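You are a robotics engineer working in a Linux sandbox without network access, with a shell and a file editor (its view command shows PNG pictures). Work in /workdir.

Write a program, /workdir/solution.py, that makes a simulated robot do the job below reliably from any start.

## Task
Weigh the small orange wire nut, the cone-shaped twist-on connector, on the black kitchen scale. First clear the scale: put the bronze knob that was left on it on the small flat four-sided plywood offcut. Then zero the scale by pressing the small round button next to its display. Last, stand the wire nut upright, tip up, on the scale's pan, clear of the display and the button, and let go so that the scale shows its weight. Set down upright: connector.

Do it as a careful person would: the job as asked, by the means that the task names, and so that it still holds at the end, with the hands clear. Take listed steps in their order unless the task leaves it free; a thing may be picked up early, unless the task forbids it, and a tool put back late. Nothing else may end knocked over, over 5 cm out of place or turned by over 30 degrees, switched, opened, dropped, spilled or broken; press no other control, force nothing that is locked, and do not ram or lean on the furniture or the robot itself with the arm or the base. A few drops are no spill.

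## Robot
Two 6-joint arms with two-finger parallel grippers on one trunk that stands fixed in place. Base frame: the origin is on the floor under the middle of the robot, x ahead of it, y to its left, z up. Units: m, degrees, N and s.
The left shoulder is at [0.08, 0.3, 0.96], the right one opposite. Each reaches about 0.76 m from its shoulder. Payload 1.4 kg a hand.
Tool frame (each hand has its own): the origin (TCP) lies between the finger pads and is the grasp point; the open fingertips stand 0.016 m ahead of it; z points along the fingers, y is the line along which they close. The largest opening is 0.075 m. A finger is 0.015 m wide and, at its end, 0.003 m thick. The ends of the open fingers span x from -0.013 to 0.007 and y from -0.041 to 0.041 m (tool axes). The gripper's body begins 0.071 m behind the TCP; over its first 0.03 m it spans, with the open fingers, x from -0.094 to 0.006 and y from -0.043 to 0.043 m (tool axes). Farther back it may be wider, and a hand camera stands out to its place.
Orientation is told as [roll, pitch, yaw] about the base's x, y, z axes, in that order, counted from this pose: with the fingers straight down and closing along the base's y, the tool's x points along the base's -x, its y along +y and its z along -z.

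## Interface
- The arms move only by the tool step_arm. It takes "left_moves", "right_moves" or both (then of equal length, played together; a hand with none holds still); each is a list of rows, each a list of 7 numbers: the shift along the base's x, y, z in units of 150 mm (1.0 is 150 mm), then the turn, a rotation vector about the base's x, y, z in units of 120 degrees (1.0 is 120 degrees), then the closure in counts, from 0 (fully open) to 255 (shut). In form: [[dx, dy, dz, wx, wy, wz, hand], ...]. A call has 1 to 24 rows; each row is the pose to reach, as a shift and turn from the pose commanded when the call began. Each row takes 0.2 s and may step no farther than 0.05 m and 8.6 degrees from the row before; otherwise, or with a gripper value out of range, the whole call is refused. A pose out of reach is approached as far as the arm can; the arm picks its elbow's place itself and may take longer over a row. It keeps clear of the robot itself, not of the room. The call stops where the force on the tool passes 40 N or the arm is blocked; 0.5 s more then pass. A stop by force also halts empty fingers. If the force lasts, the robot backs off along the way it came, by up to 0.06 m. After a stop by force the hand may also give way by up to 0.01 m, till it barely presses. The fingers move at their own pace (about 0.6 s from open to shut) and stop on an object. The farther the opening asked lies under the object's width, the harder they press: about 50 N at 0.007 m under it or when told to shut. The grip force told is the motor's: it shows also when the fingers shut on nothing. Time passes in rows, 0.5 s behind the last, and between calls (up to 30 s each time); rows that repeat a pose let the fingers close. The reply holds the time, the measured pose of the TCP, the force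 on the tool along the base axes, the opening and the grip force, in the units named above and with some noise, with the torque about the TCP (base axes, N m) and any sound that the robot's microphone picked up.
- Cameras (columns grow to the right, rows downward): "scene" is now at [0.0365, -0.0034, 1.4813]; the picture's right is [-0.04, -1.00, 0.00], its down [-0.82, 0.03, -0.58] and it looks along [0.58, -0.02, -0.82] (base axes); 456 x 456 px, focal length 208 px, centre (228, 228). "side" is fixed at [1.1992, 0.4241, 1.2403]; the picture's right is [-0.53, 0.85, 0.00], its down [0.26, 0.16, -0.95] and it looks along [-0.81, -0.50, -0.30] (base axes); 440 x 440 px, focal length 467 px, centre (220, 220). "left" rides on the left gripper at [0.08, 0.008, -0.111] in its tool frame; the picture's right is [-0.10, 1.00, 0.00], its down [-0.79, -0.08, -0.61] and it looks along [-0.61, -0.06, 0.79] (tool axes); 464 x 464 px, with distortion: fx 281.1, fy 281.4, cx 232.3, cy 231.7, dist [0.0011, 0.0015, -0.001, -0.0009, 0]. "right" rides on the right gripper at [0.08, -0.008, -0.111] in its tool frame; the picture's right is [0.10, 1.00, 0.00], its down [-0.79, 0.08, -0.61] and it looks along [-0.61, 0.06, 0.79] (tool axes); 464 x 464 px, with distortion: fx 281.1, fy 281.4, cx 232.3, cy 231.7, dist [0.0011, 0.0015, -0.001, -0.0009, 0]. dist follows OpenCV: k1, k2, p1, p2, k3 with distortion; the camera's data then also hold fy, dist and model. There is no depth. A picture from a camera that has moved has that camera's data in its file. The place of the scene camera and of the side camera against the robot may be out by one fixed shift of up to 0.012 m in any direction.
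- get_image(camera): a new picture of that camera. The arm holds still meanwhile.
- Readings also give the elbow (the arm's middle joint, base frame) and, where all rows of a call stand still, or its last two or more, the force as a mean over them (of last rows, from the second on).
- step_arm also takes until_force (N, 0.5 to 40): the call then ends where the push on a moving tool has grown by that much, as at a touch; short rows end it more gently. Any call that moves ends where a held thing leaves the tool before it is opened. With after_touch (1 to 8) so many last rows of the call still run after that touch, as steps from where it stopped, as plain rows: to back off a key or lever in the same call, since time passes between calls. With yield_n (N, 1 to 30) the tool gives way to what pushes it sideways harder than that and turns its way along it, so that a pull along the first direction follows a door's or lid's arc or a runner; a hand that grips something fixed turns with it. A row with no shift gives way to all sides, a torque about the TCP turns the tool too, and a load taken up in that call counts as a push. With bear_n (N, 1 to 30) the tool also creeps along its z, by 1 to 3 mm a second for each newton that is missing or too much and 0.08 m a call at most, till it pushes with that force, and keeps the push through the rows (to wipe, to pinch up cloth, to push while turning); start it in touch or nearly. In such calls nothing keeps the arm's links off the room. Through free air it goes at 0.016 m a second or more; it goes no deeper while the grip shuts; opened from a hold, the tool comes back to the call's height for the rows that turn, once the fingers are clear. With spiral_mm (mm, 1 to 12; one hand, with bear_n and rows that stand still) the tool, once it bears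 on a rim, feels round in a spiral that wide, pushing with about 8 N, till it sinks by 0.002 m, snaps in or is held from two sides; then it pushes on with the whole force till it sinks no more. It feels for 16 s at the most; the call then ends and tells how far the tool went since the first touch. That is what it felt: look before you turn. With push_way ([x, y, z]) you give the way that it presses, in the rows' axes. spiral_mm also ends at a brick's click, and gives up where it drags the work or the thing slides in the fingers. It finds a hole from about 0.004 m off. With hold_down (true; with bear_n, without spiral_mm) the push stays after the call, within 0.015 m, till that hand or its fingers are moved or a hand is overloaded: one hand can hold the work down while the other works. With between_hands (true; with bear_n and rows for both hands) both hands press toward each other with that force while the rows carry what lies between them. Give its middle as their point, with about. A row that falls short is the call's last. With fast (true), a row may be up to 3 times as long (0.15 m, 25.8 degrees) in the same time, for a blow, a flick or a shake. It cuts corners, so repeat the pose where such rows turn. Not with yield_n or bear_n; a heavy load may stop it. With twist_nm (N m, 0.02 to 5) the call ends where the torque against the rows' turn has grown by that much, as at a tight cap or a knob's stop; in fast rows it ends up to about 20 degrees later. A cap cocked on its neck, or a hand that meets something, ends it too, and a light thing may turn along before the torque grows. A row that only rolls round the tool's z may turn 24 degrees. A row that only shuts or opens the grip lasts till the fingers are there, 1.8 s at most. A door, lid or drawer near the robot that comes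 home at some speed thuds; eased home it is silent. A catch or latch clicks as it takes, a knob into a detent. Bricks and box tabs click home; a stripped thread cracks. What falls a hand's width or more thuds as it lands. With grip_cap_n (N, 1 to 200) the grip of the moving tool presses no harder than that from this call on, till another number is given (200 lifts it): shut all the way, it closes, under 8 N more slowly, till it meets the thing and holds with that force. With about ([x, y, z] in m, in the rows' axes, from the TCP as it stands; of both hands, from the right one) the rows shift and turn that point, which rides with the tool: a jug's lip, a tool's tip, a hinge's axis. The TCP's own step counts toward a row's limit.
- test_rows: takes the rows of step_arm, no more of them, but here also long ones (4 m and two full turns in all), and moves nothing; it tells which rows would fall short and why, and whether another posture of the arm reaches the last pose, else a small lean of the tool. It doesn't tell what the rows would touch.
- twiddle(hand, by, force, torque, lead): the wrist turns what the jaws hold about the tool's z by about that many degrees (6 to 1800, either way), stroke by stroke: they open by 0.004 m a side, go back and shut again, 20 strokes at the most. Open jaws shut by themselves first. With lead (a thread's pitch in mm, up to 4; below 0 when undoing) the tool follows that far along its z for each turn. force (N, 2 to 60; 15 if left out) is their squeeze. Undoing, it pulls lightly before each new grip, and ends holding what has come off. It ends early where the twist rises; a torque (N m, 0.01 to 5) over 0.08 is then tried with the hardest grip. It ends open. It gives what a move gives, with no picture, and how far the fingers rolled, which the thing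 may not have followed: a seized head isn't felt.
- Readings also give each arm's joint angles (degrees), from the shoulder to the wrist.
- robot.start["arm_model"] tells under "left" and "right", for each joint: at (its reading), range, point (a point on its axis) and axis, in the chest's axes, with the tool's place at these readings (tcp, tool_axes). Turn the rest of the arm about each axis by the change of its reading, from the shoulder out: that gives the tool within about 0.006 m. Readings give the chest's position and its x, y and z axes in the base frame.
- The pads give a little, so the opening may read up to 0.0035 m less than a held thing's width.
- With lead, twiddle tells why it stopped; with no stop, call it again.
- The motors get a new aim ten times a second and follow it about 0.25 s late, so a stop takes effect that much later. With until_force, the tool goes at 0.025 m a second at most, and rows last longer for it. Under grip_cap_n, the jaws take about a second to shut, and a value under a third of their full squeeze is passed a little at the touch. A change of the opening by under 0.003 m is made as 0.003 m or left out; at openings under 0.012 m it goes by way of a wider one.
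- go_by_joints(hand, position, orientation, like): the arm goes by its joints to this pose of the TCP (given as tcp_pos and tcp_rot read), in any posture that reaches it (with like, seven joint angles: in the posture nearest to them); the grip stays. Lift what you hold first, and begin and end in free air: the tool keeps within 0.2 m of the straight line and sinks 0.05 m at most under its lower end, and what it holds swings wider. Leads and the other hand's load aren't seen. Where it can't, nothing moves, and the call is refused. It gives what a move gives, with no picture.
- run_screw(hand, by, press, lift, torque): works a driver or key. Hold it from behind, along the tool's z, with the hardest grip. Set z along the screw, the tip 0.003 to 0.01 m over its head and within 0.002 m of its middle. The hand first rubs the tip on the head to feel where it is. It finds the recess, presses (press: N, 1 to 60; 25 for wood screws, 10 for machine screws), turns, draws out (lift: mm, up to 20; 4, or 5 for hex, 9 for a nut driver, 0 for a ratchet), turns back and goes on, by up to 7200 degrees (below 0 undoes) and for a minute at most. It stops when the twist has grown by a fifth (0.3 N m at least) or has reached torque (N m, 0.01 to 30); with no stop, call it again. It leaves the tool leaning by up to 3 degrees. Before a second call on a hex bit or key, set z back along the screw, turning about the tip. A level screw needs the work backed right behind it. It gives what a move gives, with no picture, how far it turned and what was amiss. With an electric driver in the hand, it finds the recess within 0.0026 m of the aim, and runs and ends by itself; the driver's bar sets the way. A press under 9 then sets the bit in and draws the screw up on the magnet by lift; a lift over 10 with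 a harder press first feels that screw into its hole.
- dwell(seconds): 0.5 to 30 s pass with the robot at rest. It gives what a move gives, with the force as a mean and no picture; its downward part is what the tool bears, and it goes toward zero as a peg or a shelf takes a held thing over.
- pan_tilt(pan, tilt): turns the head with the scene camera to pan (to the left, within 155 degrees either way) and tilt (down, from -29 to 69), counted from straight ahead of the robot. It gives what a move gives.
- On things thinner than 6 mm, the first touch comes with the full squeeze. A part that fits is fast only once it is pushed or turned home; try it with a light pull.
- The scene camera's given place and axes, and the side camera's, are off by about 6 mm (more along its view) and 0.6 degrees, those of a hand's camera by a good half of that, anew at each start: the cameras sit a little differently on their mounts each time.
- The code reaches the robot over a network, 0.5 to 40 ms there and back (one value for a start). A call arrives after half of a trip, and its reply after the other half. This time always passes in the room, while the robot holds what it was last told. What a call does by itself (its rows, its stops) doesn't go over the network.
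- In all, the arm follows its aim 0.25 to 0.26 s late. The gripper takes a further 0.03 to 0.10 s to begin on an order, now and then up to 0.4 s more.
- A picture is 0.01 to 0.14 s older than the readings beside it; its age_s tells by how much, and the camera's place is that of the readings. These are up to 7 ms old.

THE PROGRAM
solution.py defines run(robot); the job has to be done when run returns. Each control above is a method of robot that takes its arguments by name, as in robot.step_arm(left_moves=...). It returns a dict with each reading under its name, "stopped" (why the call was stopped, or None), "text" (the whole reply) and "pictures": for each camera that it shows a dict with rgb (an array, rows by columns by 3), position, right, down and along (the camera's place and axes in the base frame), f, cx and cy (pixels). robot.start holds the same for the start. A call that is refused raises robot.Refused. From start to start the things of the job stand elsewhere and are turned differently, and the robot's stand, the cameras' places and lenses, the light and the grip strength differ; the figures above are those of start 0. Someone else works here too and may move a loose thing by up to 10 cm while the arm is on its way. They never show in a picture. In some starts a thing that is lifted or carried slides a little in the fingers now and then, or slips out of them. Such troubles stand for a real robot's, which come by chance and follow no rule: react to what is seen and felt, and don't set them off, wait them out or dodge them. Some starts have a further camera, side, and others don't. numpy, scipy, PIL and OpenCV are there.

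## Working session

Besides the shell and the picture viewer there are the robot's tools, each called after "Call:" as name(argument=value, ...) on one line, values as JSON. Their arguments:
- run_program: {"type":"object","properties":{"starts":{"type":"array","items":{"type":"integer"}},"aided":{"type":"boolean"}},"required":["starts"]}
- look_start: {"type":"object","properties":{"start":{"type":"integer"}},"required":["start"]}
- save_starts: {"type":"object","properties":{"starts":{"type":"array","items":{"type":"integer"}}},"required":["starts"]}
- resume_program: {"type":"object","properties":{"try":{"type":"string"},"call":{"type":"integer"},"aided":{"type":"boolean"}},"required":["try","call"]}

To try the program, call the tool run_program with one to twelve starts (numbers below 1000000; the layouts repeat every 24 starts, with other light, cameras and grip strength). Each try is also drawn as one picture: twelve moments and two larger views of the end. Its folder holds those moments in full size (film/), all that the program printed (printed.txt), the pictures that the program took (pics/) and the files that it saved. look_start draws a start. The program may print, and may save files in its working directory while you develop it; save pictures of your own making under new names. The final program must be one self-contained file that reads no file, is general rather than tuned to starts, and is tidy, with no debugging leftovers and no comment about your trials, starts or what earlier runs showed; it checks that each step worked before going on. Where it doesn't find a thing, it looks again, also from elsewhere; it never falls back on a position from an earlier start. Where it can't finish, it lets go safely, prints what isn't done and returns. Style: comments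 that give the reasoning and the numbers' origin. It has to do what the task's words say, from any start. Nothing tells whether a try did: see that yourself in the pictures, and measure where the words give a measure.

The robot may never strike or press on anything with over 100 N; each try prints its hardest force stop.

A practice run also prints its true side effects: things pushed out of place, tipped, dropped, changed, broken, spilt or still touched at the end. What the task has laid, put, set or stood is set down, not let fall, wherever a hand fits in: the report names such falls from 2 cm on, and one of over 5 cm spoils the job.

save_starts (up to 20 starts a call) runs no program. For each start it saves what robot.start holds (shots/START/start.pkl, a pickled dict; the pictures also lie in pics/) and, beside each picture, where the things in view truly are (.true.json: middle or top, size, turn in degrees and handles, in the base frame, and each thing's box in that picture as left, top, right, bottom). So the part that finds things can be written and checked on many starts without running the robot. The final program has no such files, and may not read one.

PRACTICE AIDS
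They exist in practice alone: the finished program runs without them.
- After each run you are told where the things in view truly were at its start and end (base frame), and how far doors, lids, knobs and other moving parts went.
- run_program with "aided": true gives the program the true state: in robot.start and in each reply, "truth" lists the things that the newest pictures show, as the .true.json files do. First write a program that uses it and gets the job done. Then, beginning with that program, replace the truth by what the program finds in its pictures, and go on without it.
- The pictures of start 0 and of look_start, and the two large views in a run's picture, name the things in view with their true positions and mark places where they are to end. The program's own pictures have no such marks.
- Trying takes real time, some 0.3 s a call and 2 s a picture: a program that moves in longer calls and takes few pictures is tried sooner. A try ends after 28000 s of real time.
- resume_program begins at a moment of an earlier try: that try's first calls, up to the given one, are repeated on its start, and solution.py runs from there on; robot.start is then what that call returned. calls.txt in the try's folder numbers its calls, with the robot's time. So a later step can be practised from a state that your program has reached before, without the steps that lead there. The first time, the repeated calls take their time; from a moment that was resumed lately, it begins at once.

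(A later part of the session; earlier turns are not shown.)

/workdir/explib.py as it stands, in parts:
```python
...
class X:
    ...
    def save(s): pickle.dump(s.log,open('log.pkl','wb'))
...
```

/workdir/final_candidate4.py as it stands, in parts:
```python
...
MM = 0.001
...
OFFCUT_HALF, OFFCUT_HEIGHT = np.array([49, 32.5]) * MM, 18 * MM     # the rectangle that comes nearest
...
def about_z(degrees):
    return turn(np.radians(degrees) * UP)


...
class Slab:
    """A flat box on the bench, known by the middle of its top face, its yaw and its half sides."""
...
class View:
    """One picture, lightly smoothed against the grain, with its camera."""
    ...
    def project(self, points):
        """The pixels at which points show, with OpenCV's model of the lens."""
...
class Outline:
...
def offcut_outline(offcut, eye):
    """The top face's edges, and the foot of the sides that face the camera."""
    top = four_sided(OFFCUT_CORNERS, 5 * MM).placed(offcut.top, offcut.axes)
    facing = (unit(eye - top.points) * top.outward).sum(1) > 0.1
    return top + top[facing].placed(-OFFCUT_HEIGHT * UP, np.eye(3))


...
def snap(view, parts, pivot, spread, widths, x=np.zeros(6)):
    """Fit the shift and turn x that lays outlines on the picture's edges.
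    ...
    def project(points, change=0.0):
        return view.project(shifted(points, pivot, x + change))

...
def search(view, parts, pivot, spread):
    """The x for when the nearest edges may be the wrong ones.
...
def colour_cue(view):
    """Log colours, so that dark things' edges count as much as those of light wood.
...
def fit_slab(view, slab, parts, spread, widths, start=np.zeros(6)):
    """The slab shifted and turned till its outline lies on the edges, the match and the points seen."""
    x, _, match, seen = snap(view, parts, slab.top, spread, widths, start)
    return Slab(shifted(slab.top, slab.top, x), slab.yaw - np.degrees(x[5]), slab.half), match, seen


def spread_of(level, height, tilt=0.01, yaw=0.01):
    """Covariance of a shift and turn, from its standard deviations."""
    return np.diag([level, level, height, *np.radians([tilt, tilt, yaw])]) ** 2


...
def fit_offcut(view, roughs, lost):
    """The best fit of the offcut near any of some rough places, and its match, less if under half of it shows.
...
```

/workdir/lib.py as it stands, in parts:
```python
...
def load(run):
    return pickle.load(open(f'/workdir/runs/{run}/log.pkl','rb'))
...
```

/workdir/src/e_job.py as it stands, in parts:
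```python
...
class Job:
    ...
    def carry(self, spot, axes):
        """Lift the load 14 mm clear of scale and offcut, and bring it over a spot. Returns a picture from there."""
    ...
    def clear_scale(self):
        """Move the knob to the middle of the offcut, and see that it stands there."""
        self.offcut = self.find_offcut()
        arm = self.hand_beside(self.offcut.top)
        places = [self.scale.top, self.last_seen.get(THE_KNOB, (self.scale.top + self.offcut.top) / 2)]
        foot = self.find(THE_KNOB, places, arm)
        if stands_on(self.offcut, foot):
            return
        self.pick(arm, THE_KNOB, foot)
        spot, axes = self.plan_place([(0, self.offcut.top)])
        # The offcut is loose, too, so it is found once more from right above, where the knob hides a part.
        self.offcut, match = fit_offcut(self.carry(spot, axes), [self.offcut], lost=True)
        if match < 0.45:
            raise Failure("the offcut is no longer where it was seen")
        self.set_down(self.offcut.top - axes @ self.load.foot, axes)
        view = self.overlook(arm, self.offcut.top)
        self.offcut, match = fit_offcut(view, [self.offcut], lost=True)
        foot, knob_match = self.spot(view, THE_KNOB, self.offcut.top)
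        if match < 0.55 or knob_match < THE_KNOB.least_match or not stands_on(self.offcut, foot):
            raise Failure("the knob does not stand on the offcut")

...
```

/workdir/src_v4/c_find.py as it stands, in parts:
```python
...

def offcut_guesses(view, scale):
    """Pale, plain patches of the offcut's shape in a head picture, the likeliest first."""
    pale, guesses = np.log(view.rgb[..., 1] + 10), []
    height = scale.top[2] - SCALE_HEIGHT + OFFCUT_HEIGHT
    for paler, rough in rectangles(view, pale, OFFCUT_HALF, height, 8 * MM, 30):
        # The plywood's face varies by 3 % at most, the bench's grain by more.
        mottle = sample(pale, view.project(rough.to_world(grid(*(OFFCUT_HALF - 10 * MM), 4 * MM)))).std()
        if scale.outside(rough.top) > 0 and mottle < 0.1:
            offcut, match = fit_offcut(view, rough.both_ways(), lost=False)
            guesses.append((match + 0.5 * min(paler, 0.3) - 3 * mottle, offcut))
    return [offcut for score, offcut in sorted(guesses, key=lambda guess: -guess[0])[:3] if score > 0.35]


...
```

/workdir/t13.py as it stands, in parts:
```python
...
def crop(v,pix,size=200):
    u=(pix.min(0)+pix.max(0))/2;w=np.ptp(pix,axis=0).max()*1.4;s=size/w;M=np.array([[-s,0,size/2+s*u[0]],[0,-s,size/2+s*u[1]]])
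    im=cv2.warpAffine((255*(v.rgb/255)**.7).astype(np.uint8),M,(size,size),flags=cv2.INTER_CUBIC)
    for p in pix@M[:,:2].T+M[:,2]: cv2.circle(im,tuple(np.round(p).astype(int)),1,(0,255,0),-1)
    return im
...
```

```bash
cd /workdir && md5sum solution.py final_candidate4.py && cat > t48.py <<'E'
import sys, pickle, glob, json, re, numpy as np, cv2
from PIL import Image
exec(open('final_candidate4.py').read())
np.set_printoptions(suppress=True,precision=1,linewidth=200)
# distribution of the match from right above
ms=[]
for f in sorted(glob.glob('runs/0[123]*_start*/dev.txt')):
    L=open(f).read().split('\n'); state=False
    for l in L:
        if l.startswith('== carry'): state=True
        elif l.startswith('=='): state=False
        elif state and l.strip().startswith('offcut'):
            ms.append((float(re.search(r'm (\d\.\d+)',l).group(1)),f[5:-8],l.split('ERR')[-1] if 'ERR' in l else ''))
print(len(ms),np.percentile([m[0] for m in ms],[0,5,10,25,50,75,100])*100)
for m in sorted(ms)[:10]: print(m)
L=pickle.load(open('runs/035_start1047/log.pkl','rb')); d=[x for x in L if x['n']==30][0]
v0=View(d['shot']); dR=d['axes']@v0.axes.T; de=d['eye']-v0.eye
free=np.unpackbits(d['free'])[:464*464].reshape(464,464)
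rough=Slab([.5809,-.148,.8989],127.7,OFFCUT_HALF); ims=[]
for n in ('032','077','118','153'):
    s=json.load(open(f'runs/034_start1047/pics/{n}_right.json')); s['rgb']=np.array(Image.open(f'runs/034_start1047/pics/{n}_right.png').convert('RGB'))
    v=View(s); v.eye,v.axes,v.free=v.eye+de,dR@v.axes,free
    o,m=fit_offcut(v,[rough],True); print(n,(o.top-rough.top)*1e3,o.yaw,'%.2f'%m)
    S=2.2; M=np.array([[-S,0,330+S*232],[0,-S,170+S*200]]); im=cv2.warpAffine(s['rgb'],M,(660,420),flags=cv2.INTER_CUBIC)
    for sl,c in((rough,(255,0,0)),(o,(0,255,0))):
        for q in v.project(offcut_outline(sl,v.eye).points): cv2.circle(im,tuple(np.round(M@[*q,1]).astype(int)),1,c,-1)
    cv2.putText(im,n,(2,14),0,.5,(255,255,0)); ims.append(im)
cv2.imwrite('v/m.png',np.vstack([np.hstack(ims[:2]),np.hstack(ims[2:])])[...,::-1])
E
python3 t48.py
```

```text
1cb5004d5f4497a2d3f1040175206b1f  solution.py
1cb5004d5f4497a2d3f1040175206b1f  final_candidate4.py
59 [ 0.   0.  24.2 50.  65.  72.5 86. ]
(0.0, '011_start2', ' [ 0.8  2.  -0.1]')
(0.0, '011_start5', ' [ 0.7 -1.2 -2.1]')
(0.0, '011_start6', ' [ 1.  -2.6 -0.9]')
(0.0, '011_start7', ' [ 7.7  0.9 -1.7]')
(0.0, '011_start8', ' [ 0.2  0.1 -1.6]')
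(0.01, '011_start3', ' [ 0.6 -5.  -1.5]')
(0.3, '011_start2', ' [ 4.5 -1.6 -3.1]')
(0.34, '012_start9', ' [-1.8 -2.7  0.3]')
(0.35, '012_start16', ' [ 5.3 -8.8 -2.6]')
(0.36, '011_start8', ' [ 0.2 -0.7 -0.1]')
032 [ 1.6  1.4 -0.3] 125.57751687797526 0.52
077 [ 0.7 -0.2  0.6] 128.3335609251742 0.49
118 [1.6 1.4 0.2] 125.65335842837473 0.49
153 [-0.3  3.3 -1.7] 126.07855594401494 0.54
```

View /workdir/v/m.png

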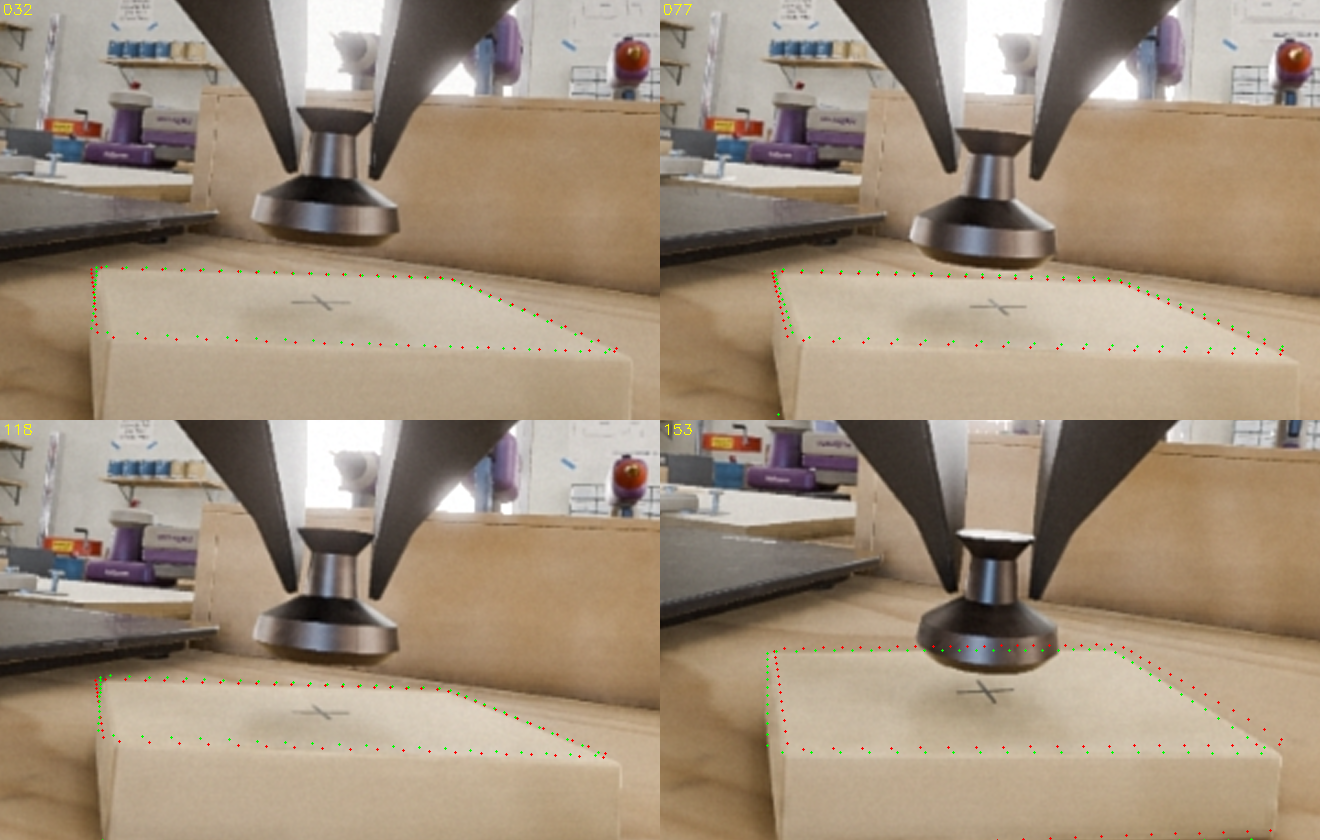

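```bash
cd /workdir && cat > t49.py <<'E'
import sys, pickle, glob, json, re, numpy as np, cv2
exec(open('final_candidate4.py').read())
np.set_printoptions(suppress=True,precision=2,linewidth=200)
rng=np.random.default_rng(1); good=[]; bad=[]
for f in sorted(glob.glob('runs/0[123]*_start*/dev.txt')):
    if int(f[5:8])<14: continue
    try: LOG=pickle.load(open(f.replace('dev.txt','log.pkl'),'rb'))
    except Exception: continue
    state=False; n=None; prev=None
    for l in open(f).read().split('\n'):
        if l.startswith('== carry'): state=True
        elif l.startswith('=='): state=False
        elif l.startswith('look'): n=int(l.split()[1])
        elif l.strip().startswith('offcut'):
            top=np.array(re.search(r'\[(.*?)\]',l).group(1).split(),float)*MM; yaw=float(re.search(r'yaw (\S+)',l).group(1))
            if state and prev is not None:
                d=[x for x in LOG if x['n']==n][0]; v=View(d['shot']); v.eye,v.axes=d['eye'],d['axes']
                v.free=np.unpackbits(d['free'])[:464*464].reshape(464,464)
                o,m=fit_offcut(v,[prev],True); good.append((m,np.linalg.norm(o.top-prev.top)*1e3))
                for k in range(3):
                    sh=about_z(rng.uniform(0,360))@[rng.uniform(.04,.1),0,0]
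                    r=Slab(prev.top+sh,prev.yaw,OFFCUT_HALF); o2,m2=fit_offcut(v,[r],True)
                    bad.append((m2,np.linalg.norm((o2.top-o.top)[:2])*1e3,np.linalg.norm(o2.top-r.top)*1e3))
            prev=Slab(top,yaw,OFFCUT_HALF)
good=np.array(good); bad=np.array(bad)
print(len(good),'in place: match',np.percentile(good[:,0],[0,5,10,25,50,100]),'shift',np.percentile(good[:,1],[50,90,100]))
w=bad[bad[:,1]>20]; print(len(w),'of',len(bad),'displaced, wrong fit: match',np.percentile(w[:,0],[50,75,90,95,100]))
print(w[np.argsort(-w[:,0])[:12]])
E
timeout 500 python3 t49.py; python3 - <<'E'
from PIL import Image
m=Image.new('RGB',(1320,440))
for i,n in enumerate(('126','135','162')):
    m.paste(Image.open(f'/workdir/runs/034_start1047/pics/{n}_right.png').convert('RGB').rotate(180).crop((140,250,340,450)).resize((440,440),Image.LANCZOS),(440*i,0))
m.save('/workdir/v/m.png')
E
```

```text
32 in place: match [0.53 0.59 0.6  0.64 0.71 0.85] shift [ 3.6   6.98 14.99]
87 of 96 displaced, wrong fit: match [0.43 0.52 0.58 0.61 0.64]
[[ 0.64 72.23 22.07]
 [ 0.63 68.02 22.67]
 [ 0.62 30.55 19.16]
 [ 0.62 35.9  14.49]
 [ 0.61 66.72 16.05]
 [ 0.61 67.39 14.  ]
 [ 0.61 67.08 18.97]
 [ 0.58 85.25 13.73]
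 [ 0.58 69.24 28.75]
 [ 0.57 54.9  31.2 ]
 [ 0.57 79.31 19.76]
 [ 0.56 35.13 16.11]]
```

View /workdir/v/m.png

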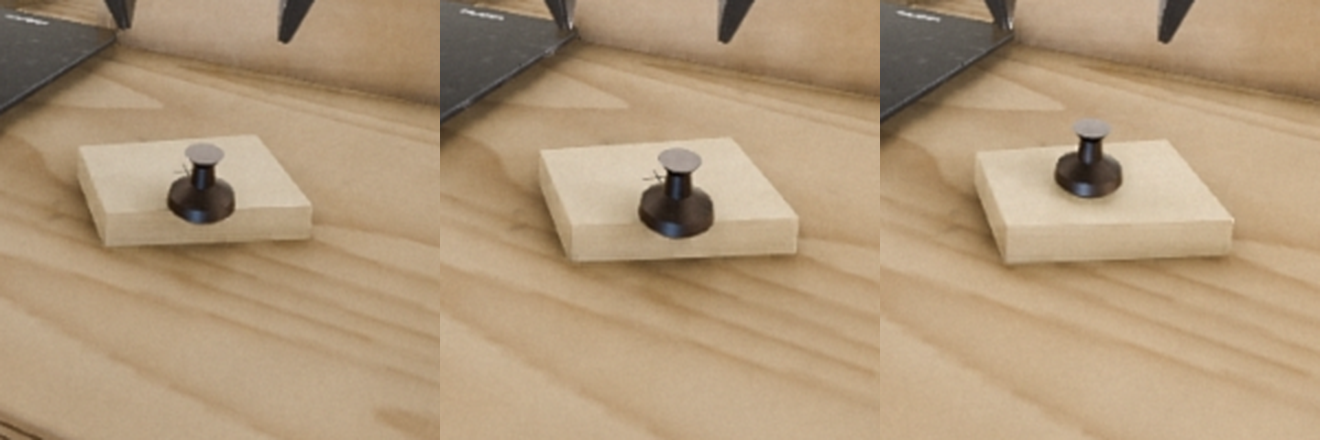

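```bash
cd /workdir && awk '$4=="get_image"{printf "%s ", $1}' runs/034_start1047/calls.txt; echo; sed -n 96,112p runs/034_start1047/calls.txt; for n in 092 094 097 100 102 107 111 116 118 126; do python3 -c "
import json;d=json.load(open('runs/034_start1047/pics/${n}_right.json'));print('$n',d['position'],d['along'])"; done
cat > solution.py <<'E'
def run(robot):
    print(robot.start["right_tcp_pos"], robot.start["right_tcp_rot"], robot.start["right_finger_gap"])
    robot.get_image(camera="right")
E
```

```text
6 8 10 12 15 17 19 24 26 37 39 41 43 46 48 52 55 60 62 72 74 76 78 81 83 87 91 95 97 104 107 109 111 113 115 118 120 122 125 128 136 138 141 145 154 156 159 161 163 166 168 175 
96 178.8 s step_arm
97 178.8 s get_image
98 180.9 s step_arm
99 182.2 s step_arm
100 183.3 s step_arm
101 184.7 s step_arm
102 186.6 s step_arm
103 190.0 s step_arm
104 190.0 s get_image
105 195.5 s step_arm
106 196.6 s pan_tilt
107 196.6 s get_image
108 206.4 s step_arm
109 206.4 s get_image
110 210.7 s step_arm
111 210.8 s get_image
112 215.9 s step_arm
092 [0.4161, -0.0905, 1.0559] [0.7997, 0.56, -0.2164]
094 [0.3236, -0.2424, 1.0574] [0.923, 0.3429, -0.1751]
097 [0.4143, -0.0991, 1.0544] [0.8005, 0.5708, -0.1826]
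100 [0.531, -0.0517, 0.9549] [0.8284, 0.5447, 0.1306]
102 [0.5421, -0.0518, 0.9301] [0.8303, 0.5421, 0.1291]
107 [0.5458, -0.0501, 0.9175] [0.8275, 0.5463, 0.1299]
111 [0.5459, -0.0472, 0.9208] [0.8302, 0.54, 0.1384]
116 [0.5404, -0.0527, 0.9343] [0.8325, 0.5381, 0.132]
118 [0.4392, -0.2108, 0.9325] [0.9263, 0.3535, 0.1306]
126 [0.3113, -0.2534, 1.0666] [0.9268, 0.3345, -0.1712]
```

Call:
resume_program(try="034_start1047", call=100)

```text
start 1047: the program ran to its end; ended at 183 s after 1 calls; force stops 0; side effects: bronze cabinet knob is still touched; picture: runs/036_start1047/film.png
truly, at the start (base frame, m): bronze cabinet knob middle [0.66, 0.024, 0.911], turned -100.0 degrees; plywood offcut middle [0.577, -0.161, 0.889], turned 127.0 degrees; kitchen scale tare button middle [0.564, -0.005, 0.899], slid to -0.0 (shut 0.0, open 0.002); wire connector middle [0.655, 0.23, 0.892], turned 27.0 degrees; kitchen scale pan top [0.668, 0.05, 0.898], turned -90.0 degrees; shelf support clip middle [0.66, 0.31, 0.886], turned 90.0 degrees; kitchen scale middle [0.65, 0.05, 0.889], turned -90.0 degrees; cedar shim middle [0.71, -0.53, 0.883], turned 88.0 degrees; cedar shim middle [0.76, -0.53, 0.883], turned 93.0 degrees; second hinge screw middle [0.83, 0.214, 0.912], slid to 0.0 (shut 0.0, open 0.014)
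truly, at the end (base frame, m): bronze cabinet knob middle [0.553, -0.176, 0.919], turned -113.0 degrees; plywood offcut middle [0.577, -0.161, 0.889], turned 127.0 degrees; kitchen scale tare button middle [0.564, -0.005, 0.899], slid to -0.0 (shut 0.0, open 0.002); wire connector middle [0.655, 0.23, 0.892], turned 27.0 degrees; kitchen scale pan top [0.668, 0.05, 0.898], turned -90.0 degrees; kitchen scale middle [0.65, 0.05, 0.889], turned -90.0 degrees; shelf support clip middle [0.66, 0.31, 0.886], turned 90.0 degrees; upturned drawer box middle [0.92, -0.15, 0.925], turned 90.0 degrees; cedar shim middle [0.71, -0.53, 0.883], turned 88.0 degrees; cedar shim middle [0.76, -0.53, 0.883], turned 93.0 degrees; third hinge screw middle [0.83, 0.406, 0.912], slid to 0.0 (shut 0.0, open 0.014); flat marking pencil middle [0.77, 0.682, 0.883], turned 98.0 degrees; first hinge screw middle [0.83, 0.166, 0.912], slid to 0.0 (shut 0.0, open 0.014)
truly, parts that move: kitchen scale tare button slides from 0 (shut) to 2 (open) mm: -0 at the start, -0 to -0 on the way, -0 at the end; second hinge screw slides from 0 (shut) to 14 (open) mm: 0 at the start, 0 to 0 on the way, 0 at the end; vise sliding jaw slides from 0 (shut) to 48 (open) mm: 0 at the start, 0 to 0 on the way, 0 at the end; first hinge screw slides from 0 (shut) to 14 (open) mm: 0 at the start, 0 to 0 on the way, 0 at the end; third hinge screw slides from 0 (shut) to 14 (open) mm: 0 at the start, 0 to 0 on the way, 0 at the end
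[0.554, -0.175, 0.9396] [-2.2, -60.4, 18.8] 0.0165
```

```bash
cd /workdir && cp final_candidate4.py solution.py && md5sum solution.py; ls runs | tail -2; ls runs/036_start1047/pics
```

```text
1cb5004d5f4497a2d3f1040175206b1f  solution.py
035_start1047
036_start1047
124_right.json
124_right.png
```

```bash
cd /workdir && cat > t50.py <<'E'
import sys, pickle, glob, json, re, numpy as np, cv2
from PIL import Image
exec(open('final_candidate4.py').read())
cases=[]
for f in sorted(glob.glob('runs/0[123]*_start*/dev.txt')):
    if int(f[5:8])<14: continue
    try: LOG=pickle.load(open(f.replace('dev.txt','log.pkl'),'rb'))
    except Exception: continue
    state=False; n=None; prev=None
    for l in open(f).read().split('\n'):
        if l.startswith('== carry'): state=True
        elif l.startswith('=='): state=False
        elif l.startswith('look'): n=int(l.split()[1])
        elif l.strip().startswith('offcut'):
            top=np.array(re.search(r'\[(.*?)\]',l).group(1).split(),float)*MM; yaw=float(re.search(r'yaw (\S+)',l).group(1))
            if state and prev is not None:
                d=[x for x in LOG if x['n']==n][0]
                cases.append(dict(name=f[5:-8],shot=d['shot'],eye=d['eye'],axes=d['axes'],free=np.unpackbits(d['free'])[:464*464].reshape(464,464),prev=prev,ref=(top,yaw)))
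            prev=(top,yaw)
c=[x for x in cases if x['name']=='035_start1047'][0]; v0=View(c['shot']); dR=c['axes']@v0.axes.T; de=c['eye']-v0.eye
for n in ('032','077','118','153'):
    s=json.load(open(f'runs/034_start1047/pics/{n}_right.json')); s['rgb']=np.array(Image.open(f'runs/034_start1047/pics/{n}_right.png').convert('RGB'))
    v=View(s); v.eye,v.axes,v.free=v.eye+de,dR@v.axes,c['free']
    o,m=fit_offcut(v,[Slab(*c['prev'],OFFCUT_HALF)],True)
    cases.append(dict(name='034_'+n,shot=s,eye=v.eye,axes=v.axes,free=v.free,prev=c['prev'],ref=(o.top,o.yaw)))
pickle.dump(cases,open('carry.pkl','wb'))
ims=[]
for c in cases:
    v=View(c['shot']); v.eye,v.axes=c['eye'],c['axes']; u=v.project(c['ref'][0])
    S=.8; M=np.array([[-S,0,125+S*u[0]],[0,-S,65+S*u[1]]]); im=cv2.warpAffine(c['shot']['rgb'],M,(250,170),flags=cv2.INTER_AREA)
    cv2.circle(im,(125,65),9,(0,255,0),1); cv2.putText(im,c['name'],(2,12),0,.4,(255,255,0)); ims.append(im)
while len(ims)%6: ims.append(0*ims[0])
cv2.imwrite('v/m.png',np.vstack([np.hstack(ims[i:i+6]) for i in range(0,len(ims),6)])[...,::-1]); print(len(cases))
E
python3 t50.py
```

```text
36
```

View /workdir/v/m.png

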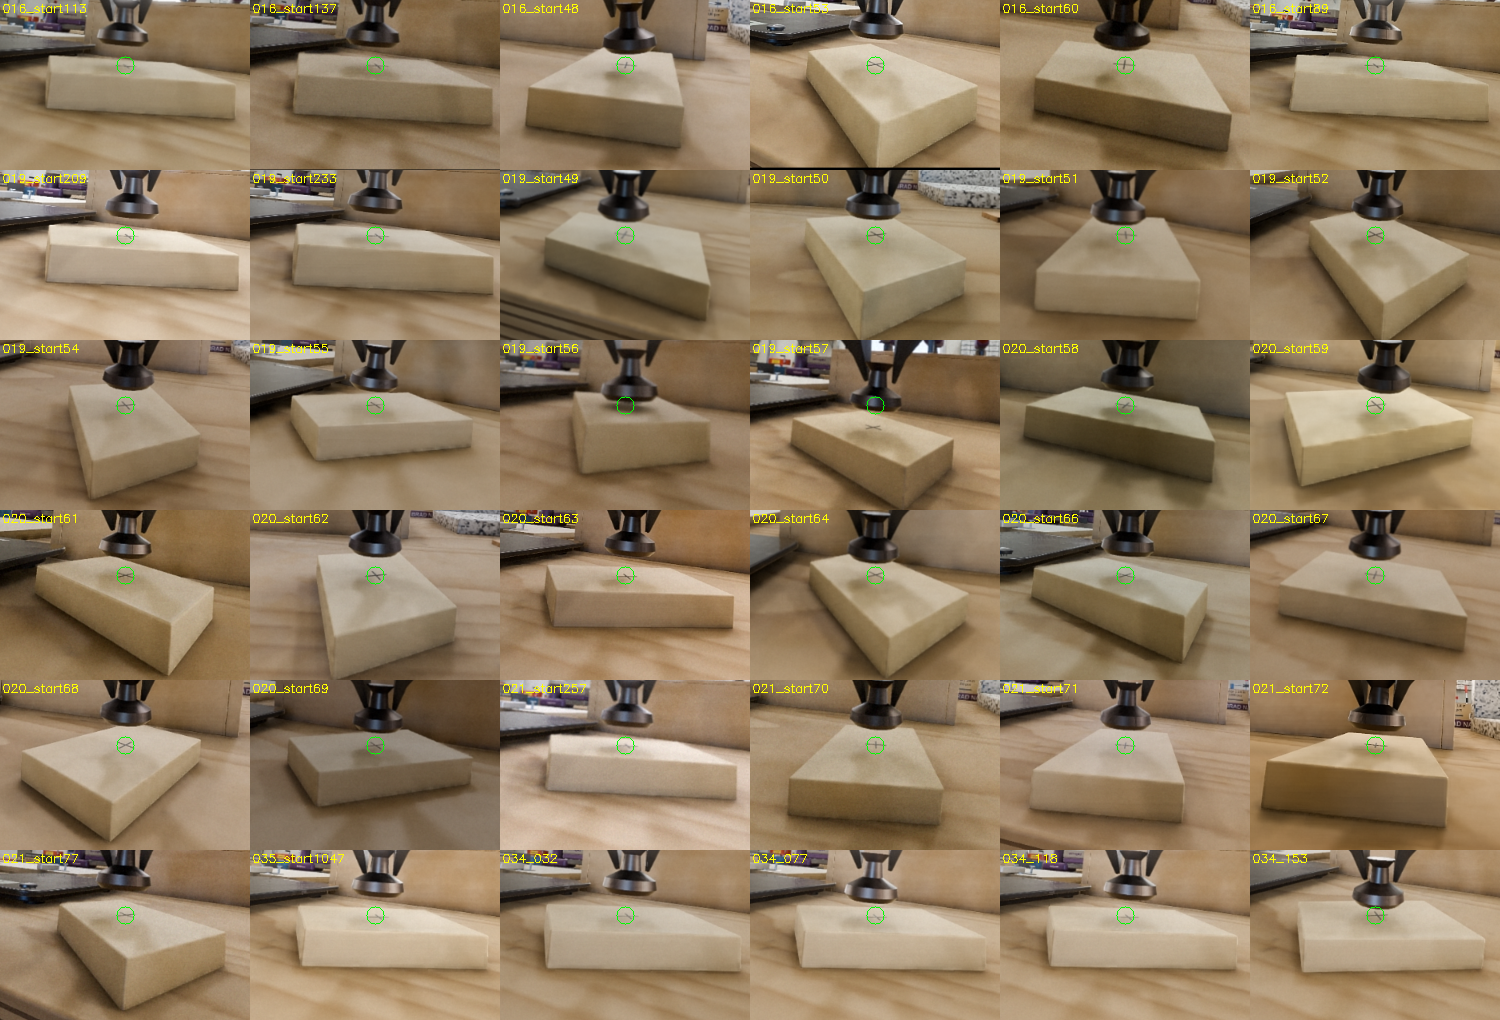

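```bash
cd /workdir && cat > t51.py <<'E'
import sys, pickle, numpy as np, cv2
exec(open('final_candidate4.py').read())
np.set_printoptions(suppress=True,precision=2,linewidth=200)
cases=pickle.load(open('carry.pkl','rb'))
def fit(view,rough,spread,mode):
    cue=1.5*colour_cue(view); outline=offcut_outline(rough,view.eye); parts=[(outline,cue)]
    if mode=='search': start=search(view,parts,rough.top,spread)
    else: start=snap(view,parts,rough.top,spread,mode)[0]
    o,m,seen=fit_slab(view,rough,parts,spread,(1.2,1,1,0.8),start)
    return o,m*min(1,2*seen/len(outline.points))
V={'old':(spread_of(10*MM,5*MM,1.5,4),'search'),
   'tight search':(spread_of(4*MM,2*MM,1,1.5),'search'),
   'snap10':(spread_of(4*MM,2*MM,1,1.5),(10,8,6,5,4,3,2,2,1.5)),
   'snap6':(spread_of(4*MM,2*MM,1,1.5),(6,5,4,3,2,2,1.5))}
for name in sys.argv[1:]:
    spread,mode=V[name]; rng=np.random.default_rng(2); G=[];B=[]
    for c in cases:
        v=View(c['shot']); v.eye,v.axes,v.free=c['eye'],c['axes'],c['free']
        ref=c['ref'][0] if c['name']!='019_start57' else c['prev'][0]
        for k in range(4):
            r=Slab(c['prev'][0]+(k>0)*rng.normal(size=3)*[3*MM,3*MM,2*MM],c['prev'][1]+(k>0)*rng.normal(),OFFCUT_HALF)
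            o,m=fit(v,r,spread,mode); G.append((m,np.linalg.norm((o.top-ref)[:2])*1e3,abs(o.top-ref)[2]*1e3,np.linalg.norm((r.top-ref)[:2])*1e3,abs(r.top-ref)[2]*1e3,np.linalg.norm(o.top-r.top)*1e3,k))
        for k in range(2):
            r=Slab(c['prev'][0]+about_z(rng.uniform(0,360))@[rng.uniform(.04,.1),0,0],c['prev'][1],OFFCUT_HALF)
            o,m=fit(v,r,spread,mode); B.append((m,np.linalg.norm(o.top-r.top)*1e3))
    G,B=np.array(G),np.array(B)
    print(name,'\n in place match',np.percentile(G[:,0],[0,2,5,10,50]),'undisturbed',np.percentile(G[G[:,6]==0,0],[0,5,10,50]),'\n err xy',np.percentile(G[:,1],[50,90,97,100]),'z',np.percentile(G[:,2],[50,90,100]),'before',np.percentile(G[:,3],[50,90,100]),np.percentile(G[:,4],[50,90,100]),'shift',np.percentile(G[:,5],[50,90,100]),
          '\n displaced match',np.percentile(B[:,0],[25,50,75,90,100]),'shift',np.percentile(B[:,1],[10,25,50,90]),flush=True)
E
(OMP_NUM_THREADS=1 timeout 560 python3 t51.py old snap6 > o1.txt &  OMP_NUM_THREADS=1 timeout 560 python3 t51.py "tight search" snap10 > o2.txt; wait); cat o1.txt o2.txt
```

```text
old 
 in place match [0.43 0.49 0.5  0.53 0.69] undisturbed [0.49 0.52 0.54 0.7 ] 
 err xy [ 0.09  3.57 26.23 34.73] z [ 0.04  1.91 12.55] before [ 4.17  8.26 12.27] [1.67 4.98 8.27] shift [ 5.1   9.99 31.89] 
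 displaced match [0.36 0.43 0.53 0.59 0.74] shift [11.43 17.53 22.24 34.83]
snap6 
 in place match [0.34 0.42 0.45 0.49 0.65] undisturbed [0.48 0.51 0.51 0.66] 
 err xy [ 0.63  5.14  7.78 13.13] z [0.2  1.5  5.84] before [ 4.17  8.26 12.27] [1.67 4.98 8.27] shift [4.35 7.07 9.31] 
 displaced match [0.21 0.25 0.35 0.44 0.6 ] shift [1.16 1.94 2.45 5.11]
tight search 
 in place match [0.41 0.48 0.52 0.54 0.69] undisturbed [0.5  0.54 0.55 0.69] 
 err xy [0.53 2.7  5.15 8.62] z [0.19 1.02 3.5 ] before [ 4.17  8.26 12.27] [1.67 4.98 8.27] shift [ 4.35  7.48 13.18] 
 displaced match [0.25 0.34 0.43 0.48 0.61] shift [ 3.61  5.23  8.63 11.93]
snap10 
 in place match [0.39 0.46 0.49 0.52 0.66] undisturbed [0.48 0.5  0.51 0.66] 
 err xy [ 0.55  3.15  5.47 10.14] z [0.2  1.22 4.02] before [ 4.17  8.26 12.27] [1.67 4.98 8.27] shift [ 4.5   7.43 10.19] 
 displaced match [0.21 0.28 0.37 0.43 0.58] shift [1.39 2.2  3.07 6.78]
```

```bash
cd /workdir && cp -r src src_v5 && python3 - <<'E'
p='src/c_find.py'; s=open(p).read()
old='''def offcut_guesses(view, scale):
'''
new='''def track_offcut(view, offcut):
    """The offcut from right above, and its match.

    So near, its edges are faint, and a search might settle on the bench's grain instead. It is only
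    snapped, then, by the few millimetres that a hand is off once it has taken its bearings.
    """
    parts = [(offcut_outline(offcut, view.eye), 1.5 * colour_cue(view))]
    widths = 10, 8, 6, 5, 4, 3, 2, 2, 1.5, 1.2, 1, 1, 0.8
    return fit_slab(view, offcut, parts, spread_of(4 * MM, 2 * MM, 1, 1.5), widths)[:2]


def offcut_guesses(view, scale):
'''
assert s.count(old)==1; s=s.replace(old,new); open(p,'w').write(s)
p='src/e_job.py'; s=open(p).read()
old='''        # The offcut is loose, too, so it is found once more from right above, where the knob hides a part.
        self.offcut, match = fit_offcut(self.carry(spot, axes), [self.offcut], lost=True)
        if match < 0.45:
'''
new='''        # The offcut is loose, too, so it is checked once more; from so near, about half of its outline tells.
        self.offcut, match = track_offcut(self.carry(spot, axes), self.offcut)
        if match < 0.35:
'''
assert s.count(old)==1; s=s.replace(old,new); open(p,'w').write(s)
E
cat src/[a-y]_*.py > solution.py && python -m py_compile solution.py && awk 'length>120' solution.py; cp solution.py final_candidate5.py; md5sum solution.py
python3 - <<'E'
import pickle
exec(open('/workdir/solution.py').read())
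R=[]
for c in pickle.load(open('/workdir/carry.pkl','rb')):
    v=View(c['shot']); v.eye,v.axes,v.free=c['eye'],c['axes'],c['free']
    o,m=track_offcut(v,Slab(*c['prev'],OFFCUT_HALF)); R.append((round(m,2),round(1e3*np.linalg.norm(o.top-c['ref'][0]),1),c['name']))
print(sorted(R)[:5]); print(sorted(R,key=lambda r:-r[1])[:5])
E
```

```text
c12bd5dca5fc09e796b7e1b954183637  solution.py
[(np.float64(0.48), np.float64(1.8), '034_118'), (np.float64(0.49), np.float64(0.6), '034_077'), (np.float64(0.5), np.float64(1.6), '034_032'), (np.float64(0.5), np.float64(2.1), '035_start1047'), (np.float64(0.52), np.float64(5.3), '019_start56')]
[(np.float64(0.63), np.float64(15.9), '019_start57'), (np.float64(0.52), np.float64(5.3), '019_start56'), (np.float64(0.59), np.float64(3.0), '019_start209'), (np.float64(0.5), np.float64(2.1), '035_start1047'), (np.float64(0.66), np.float64(1.9), '016_start113')]
```

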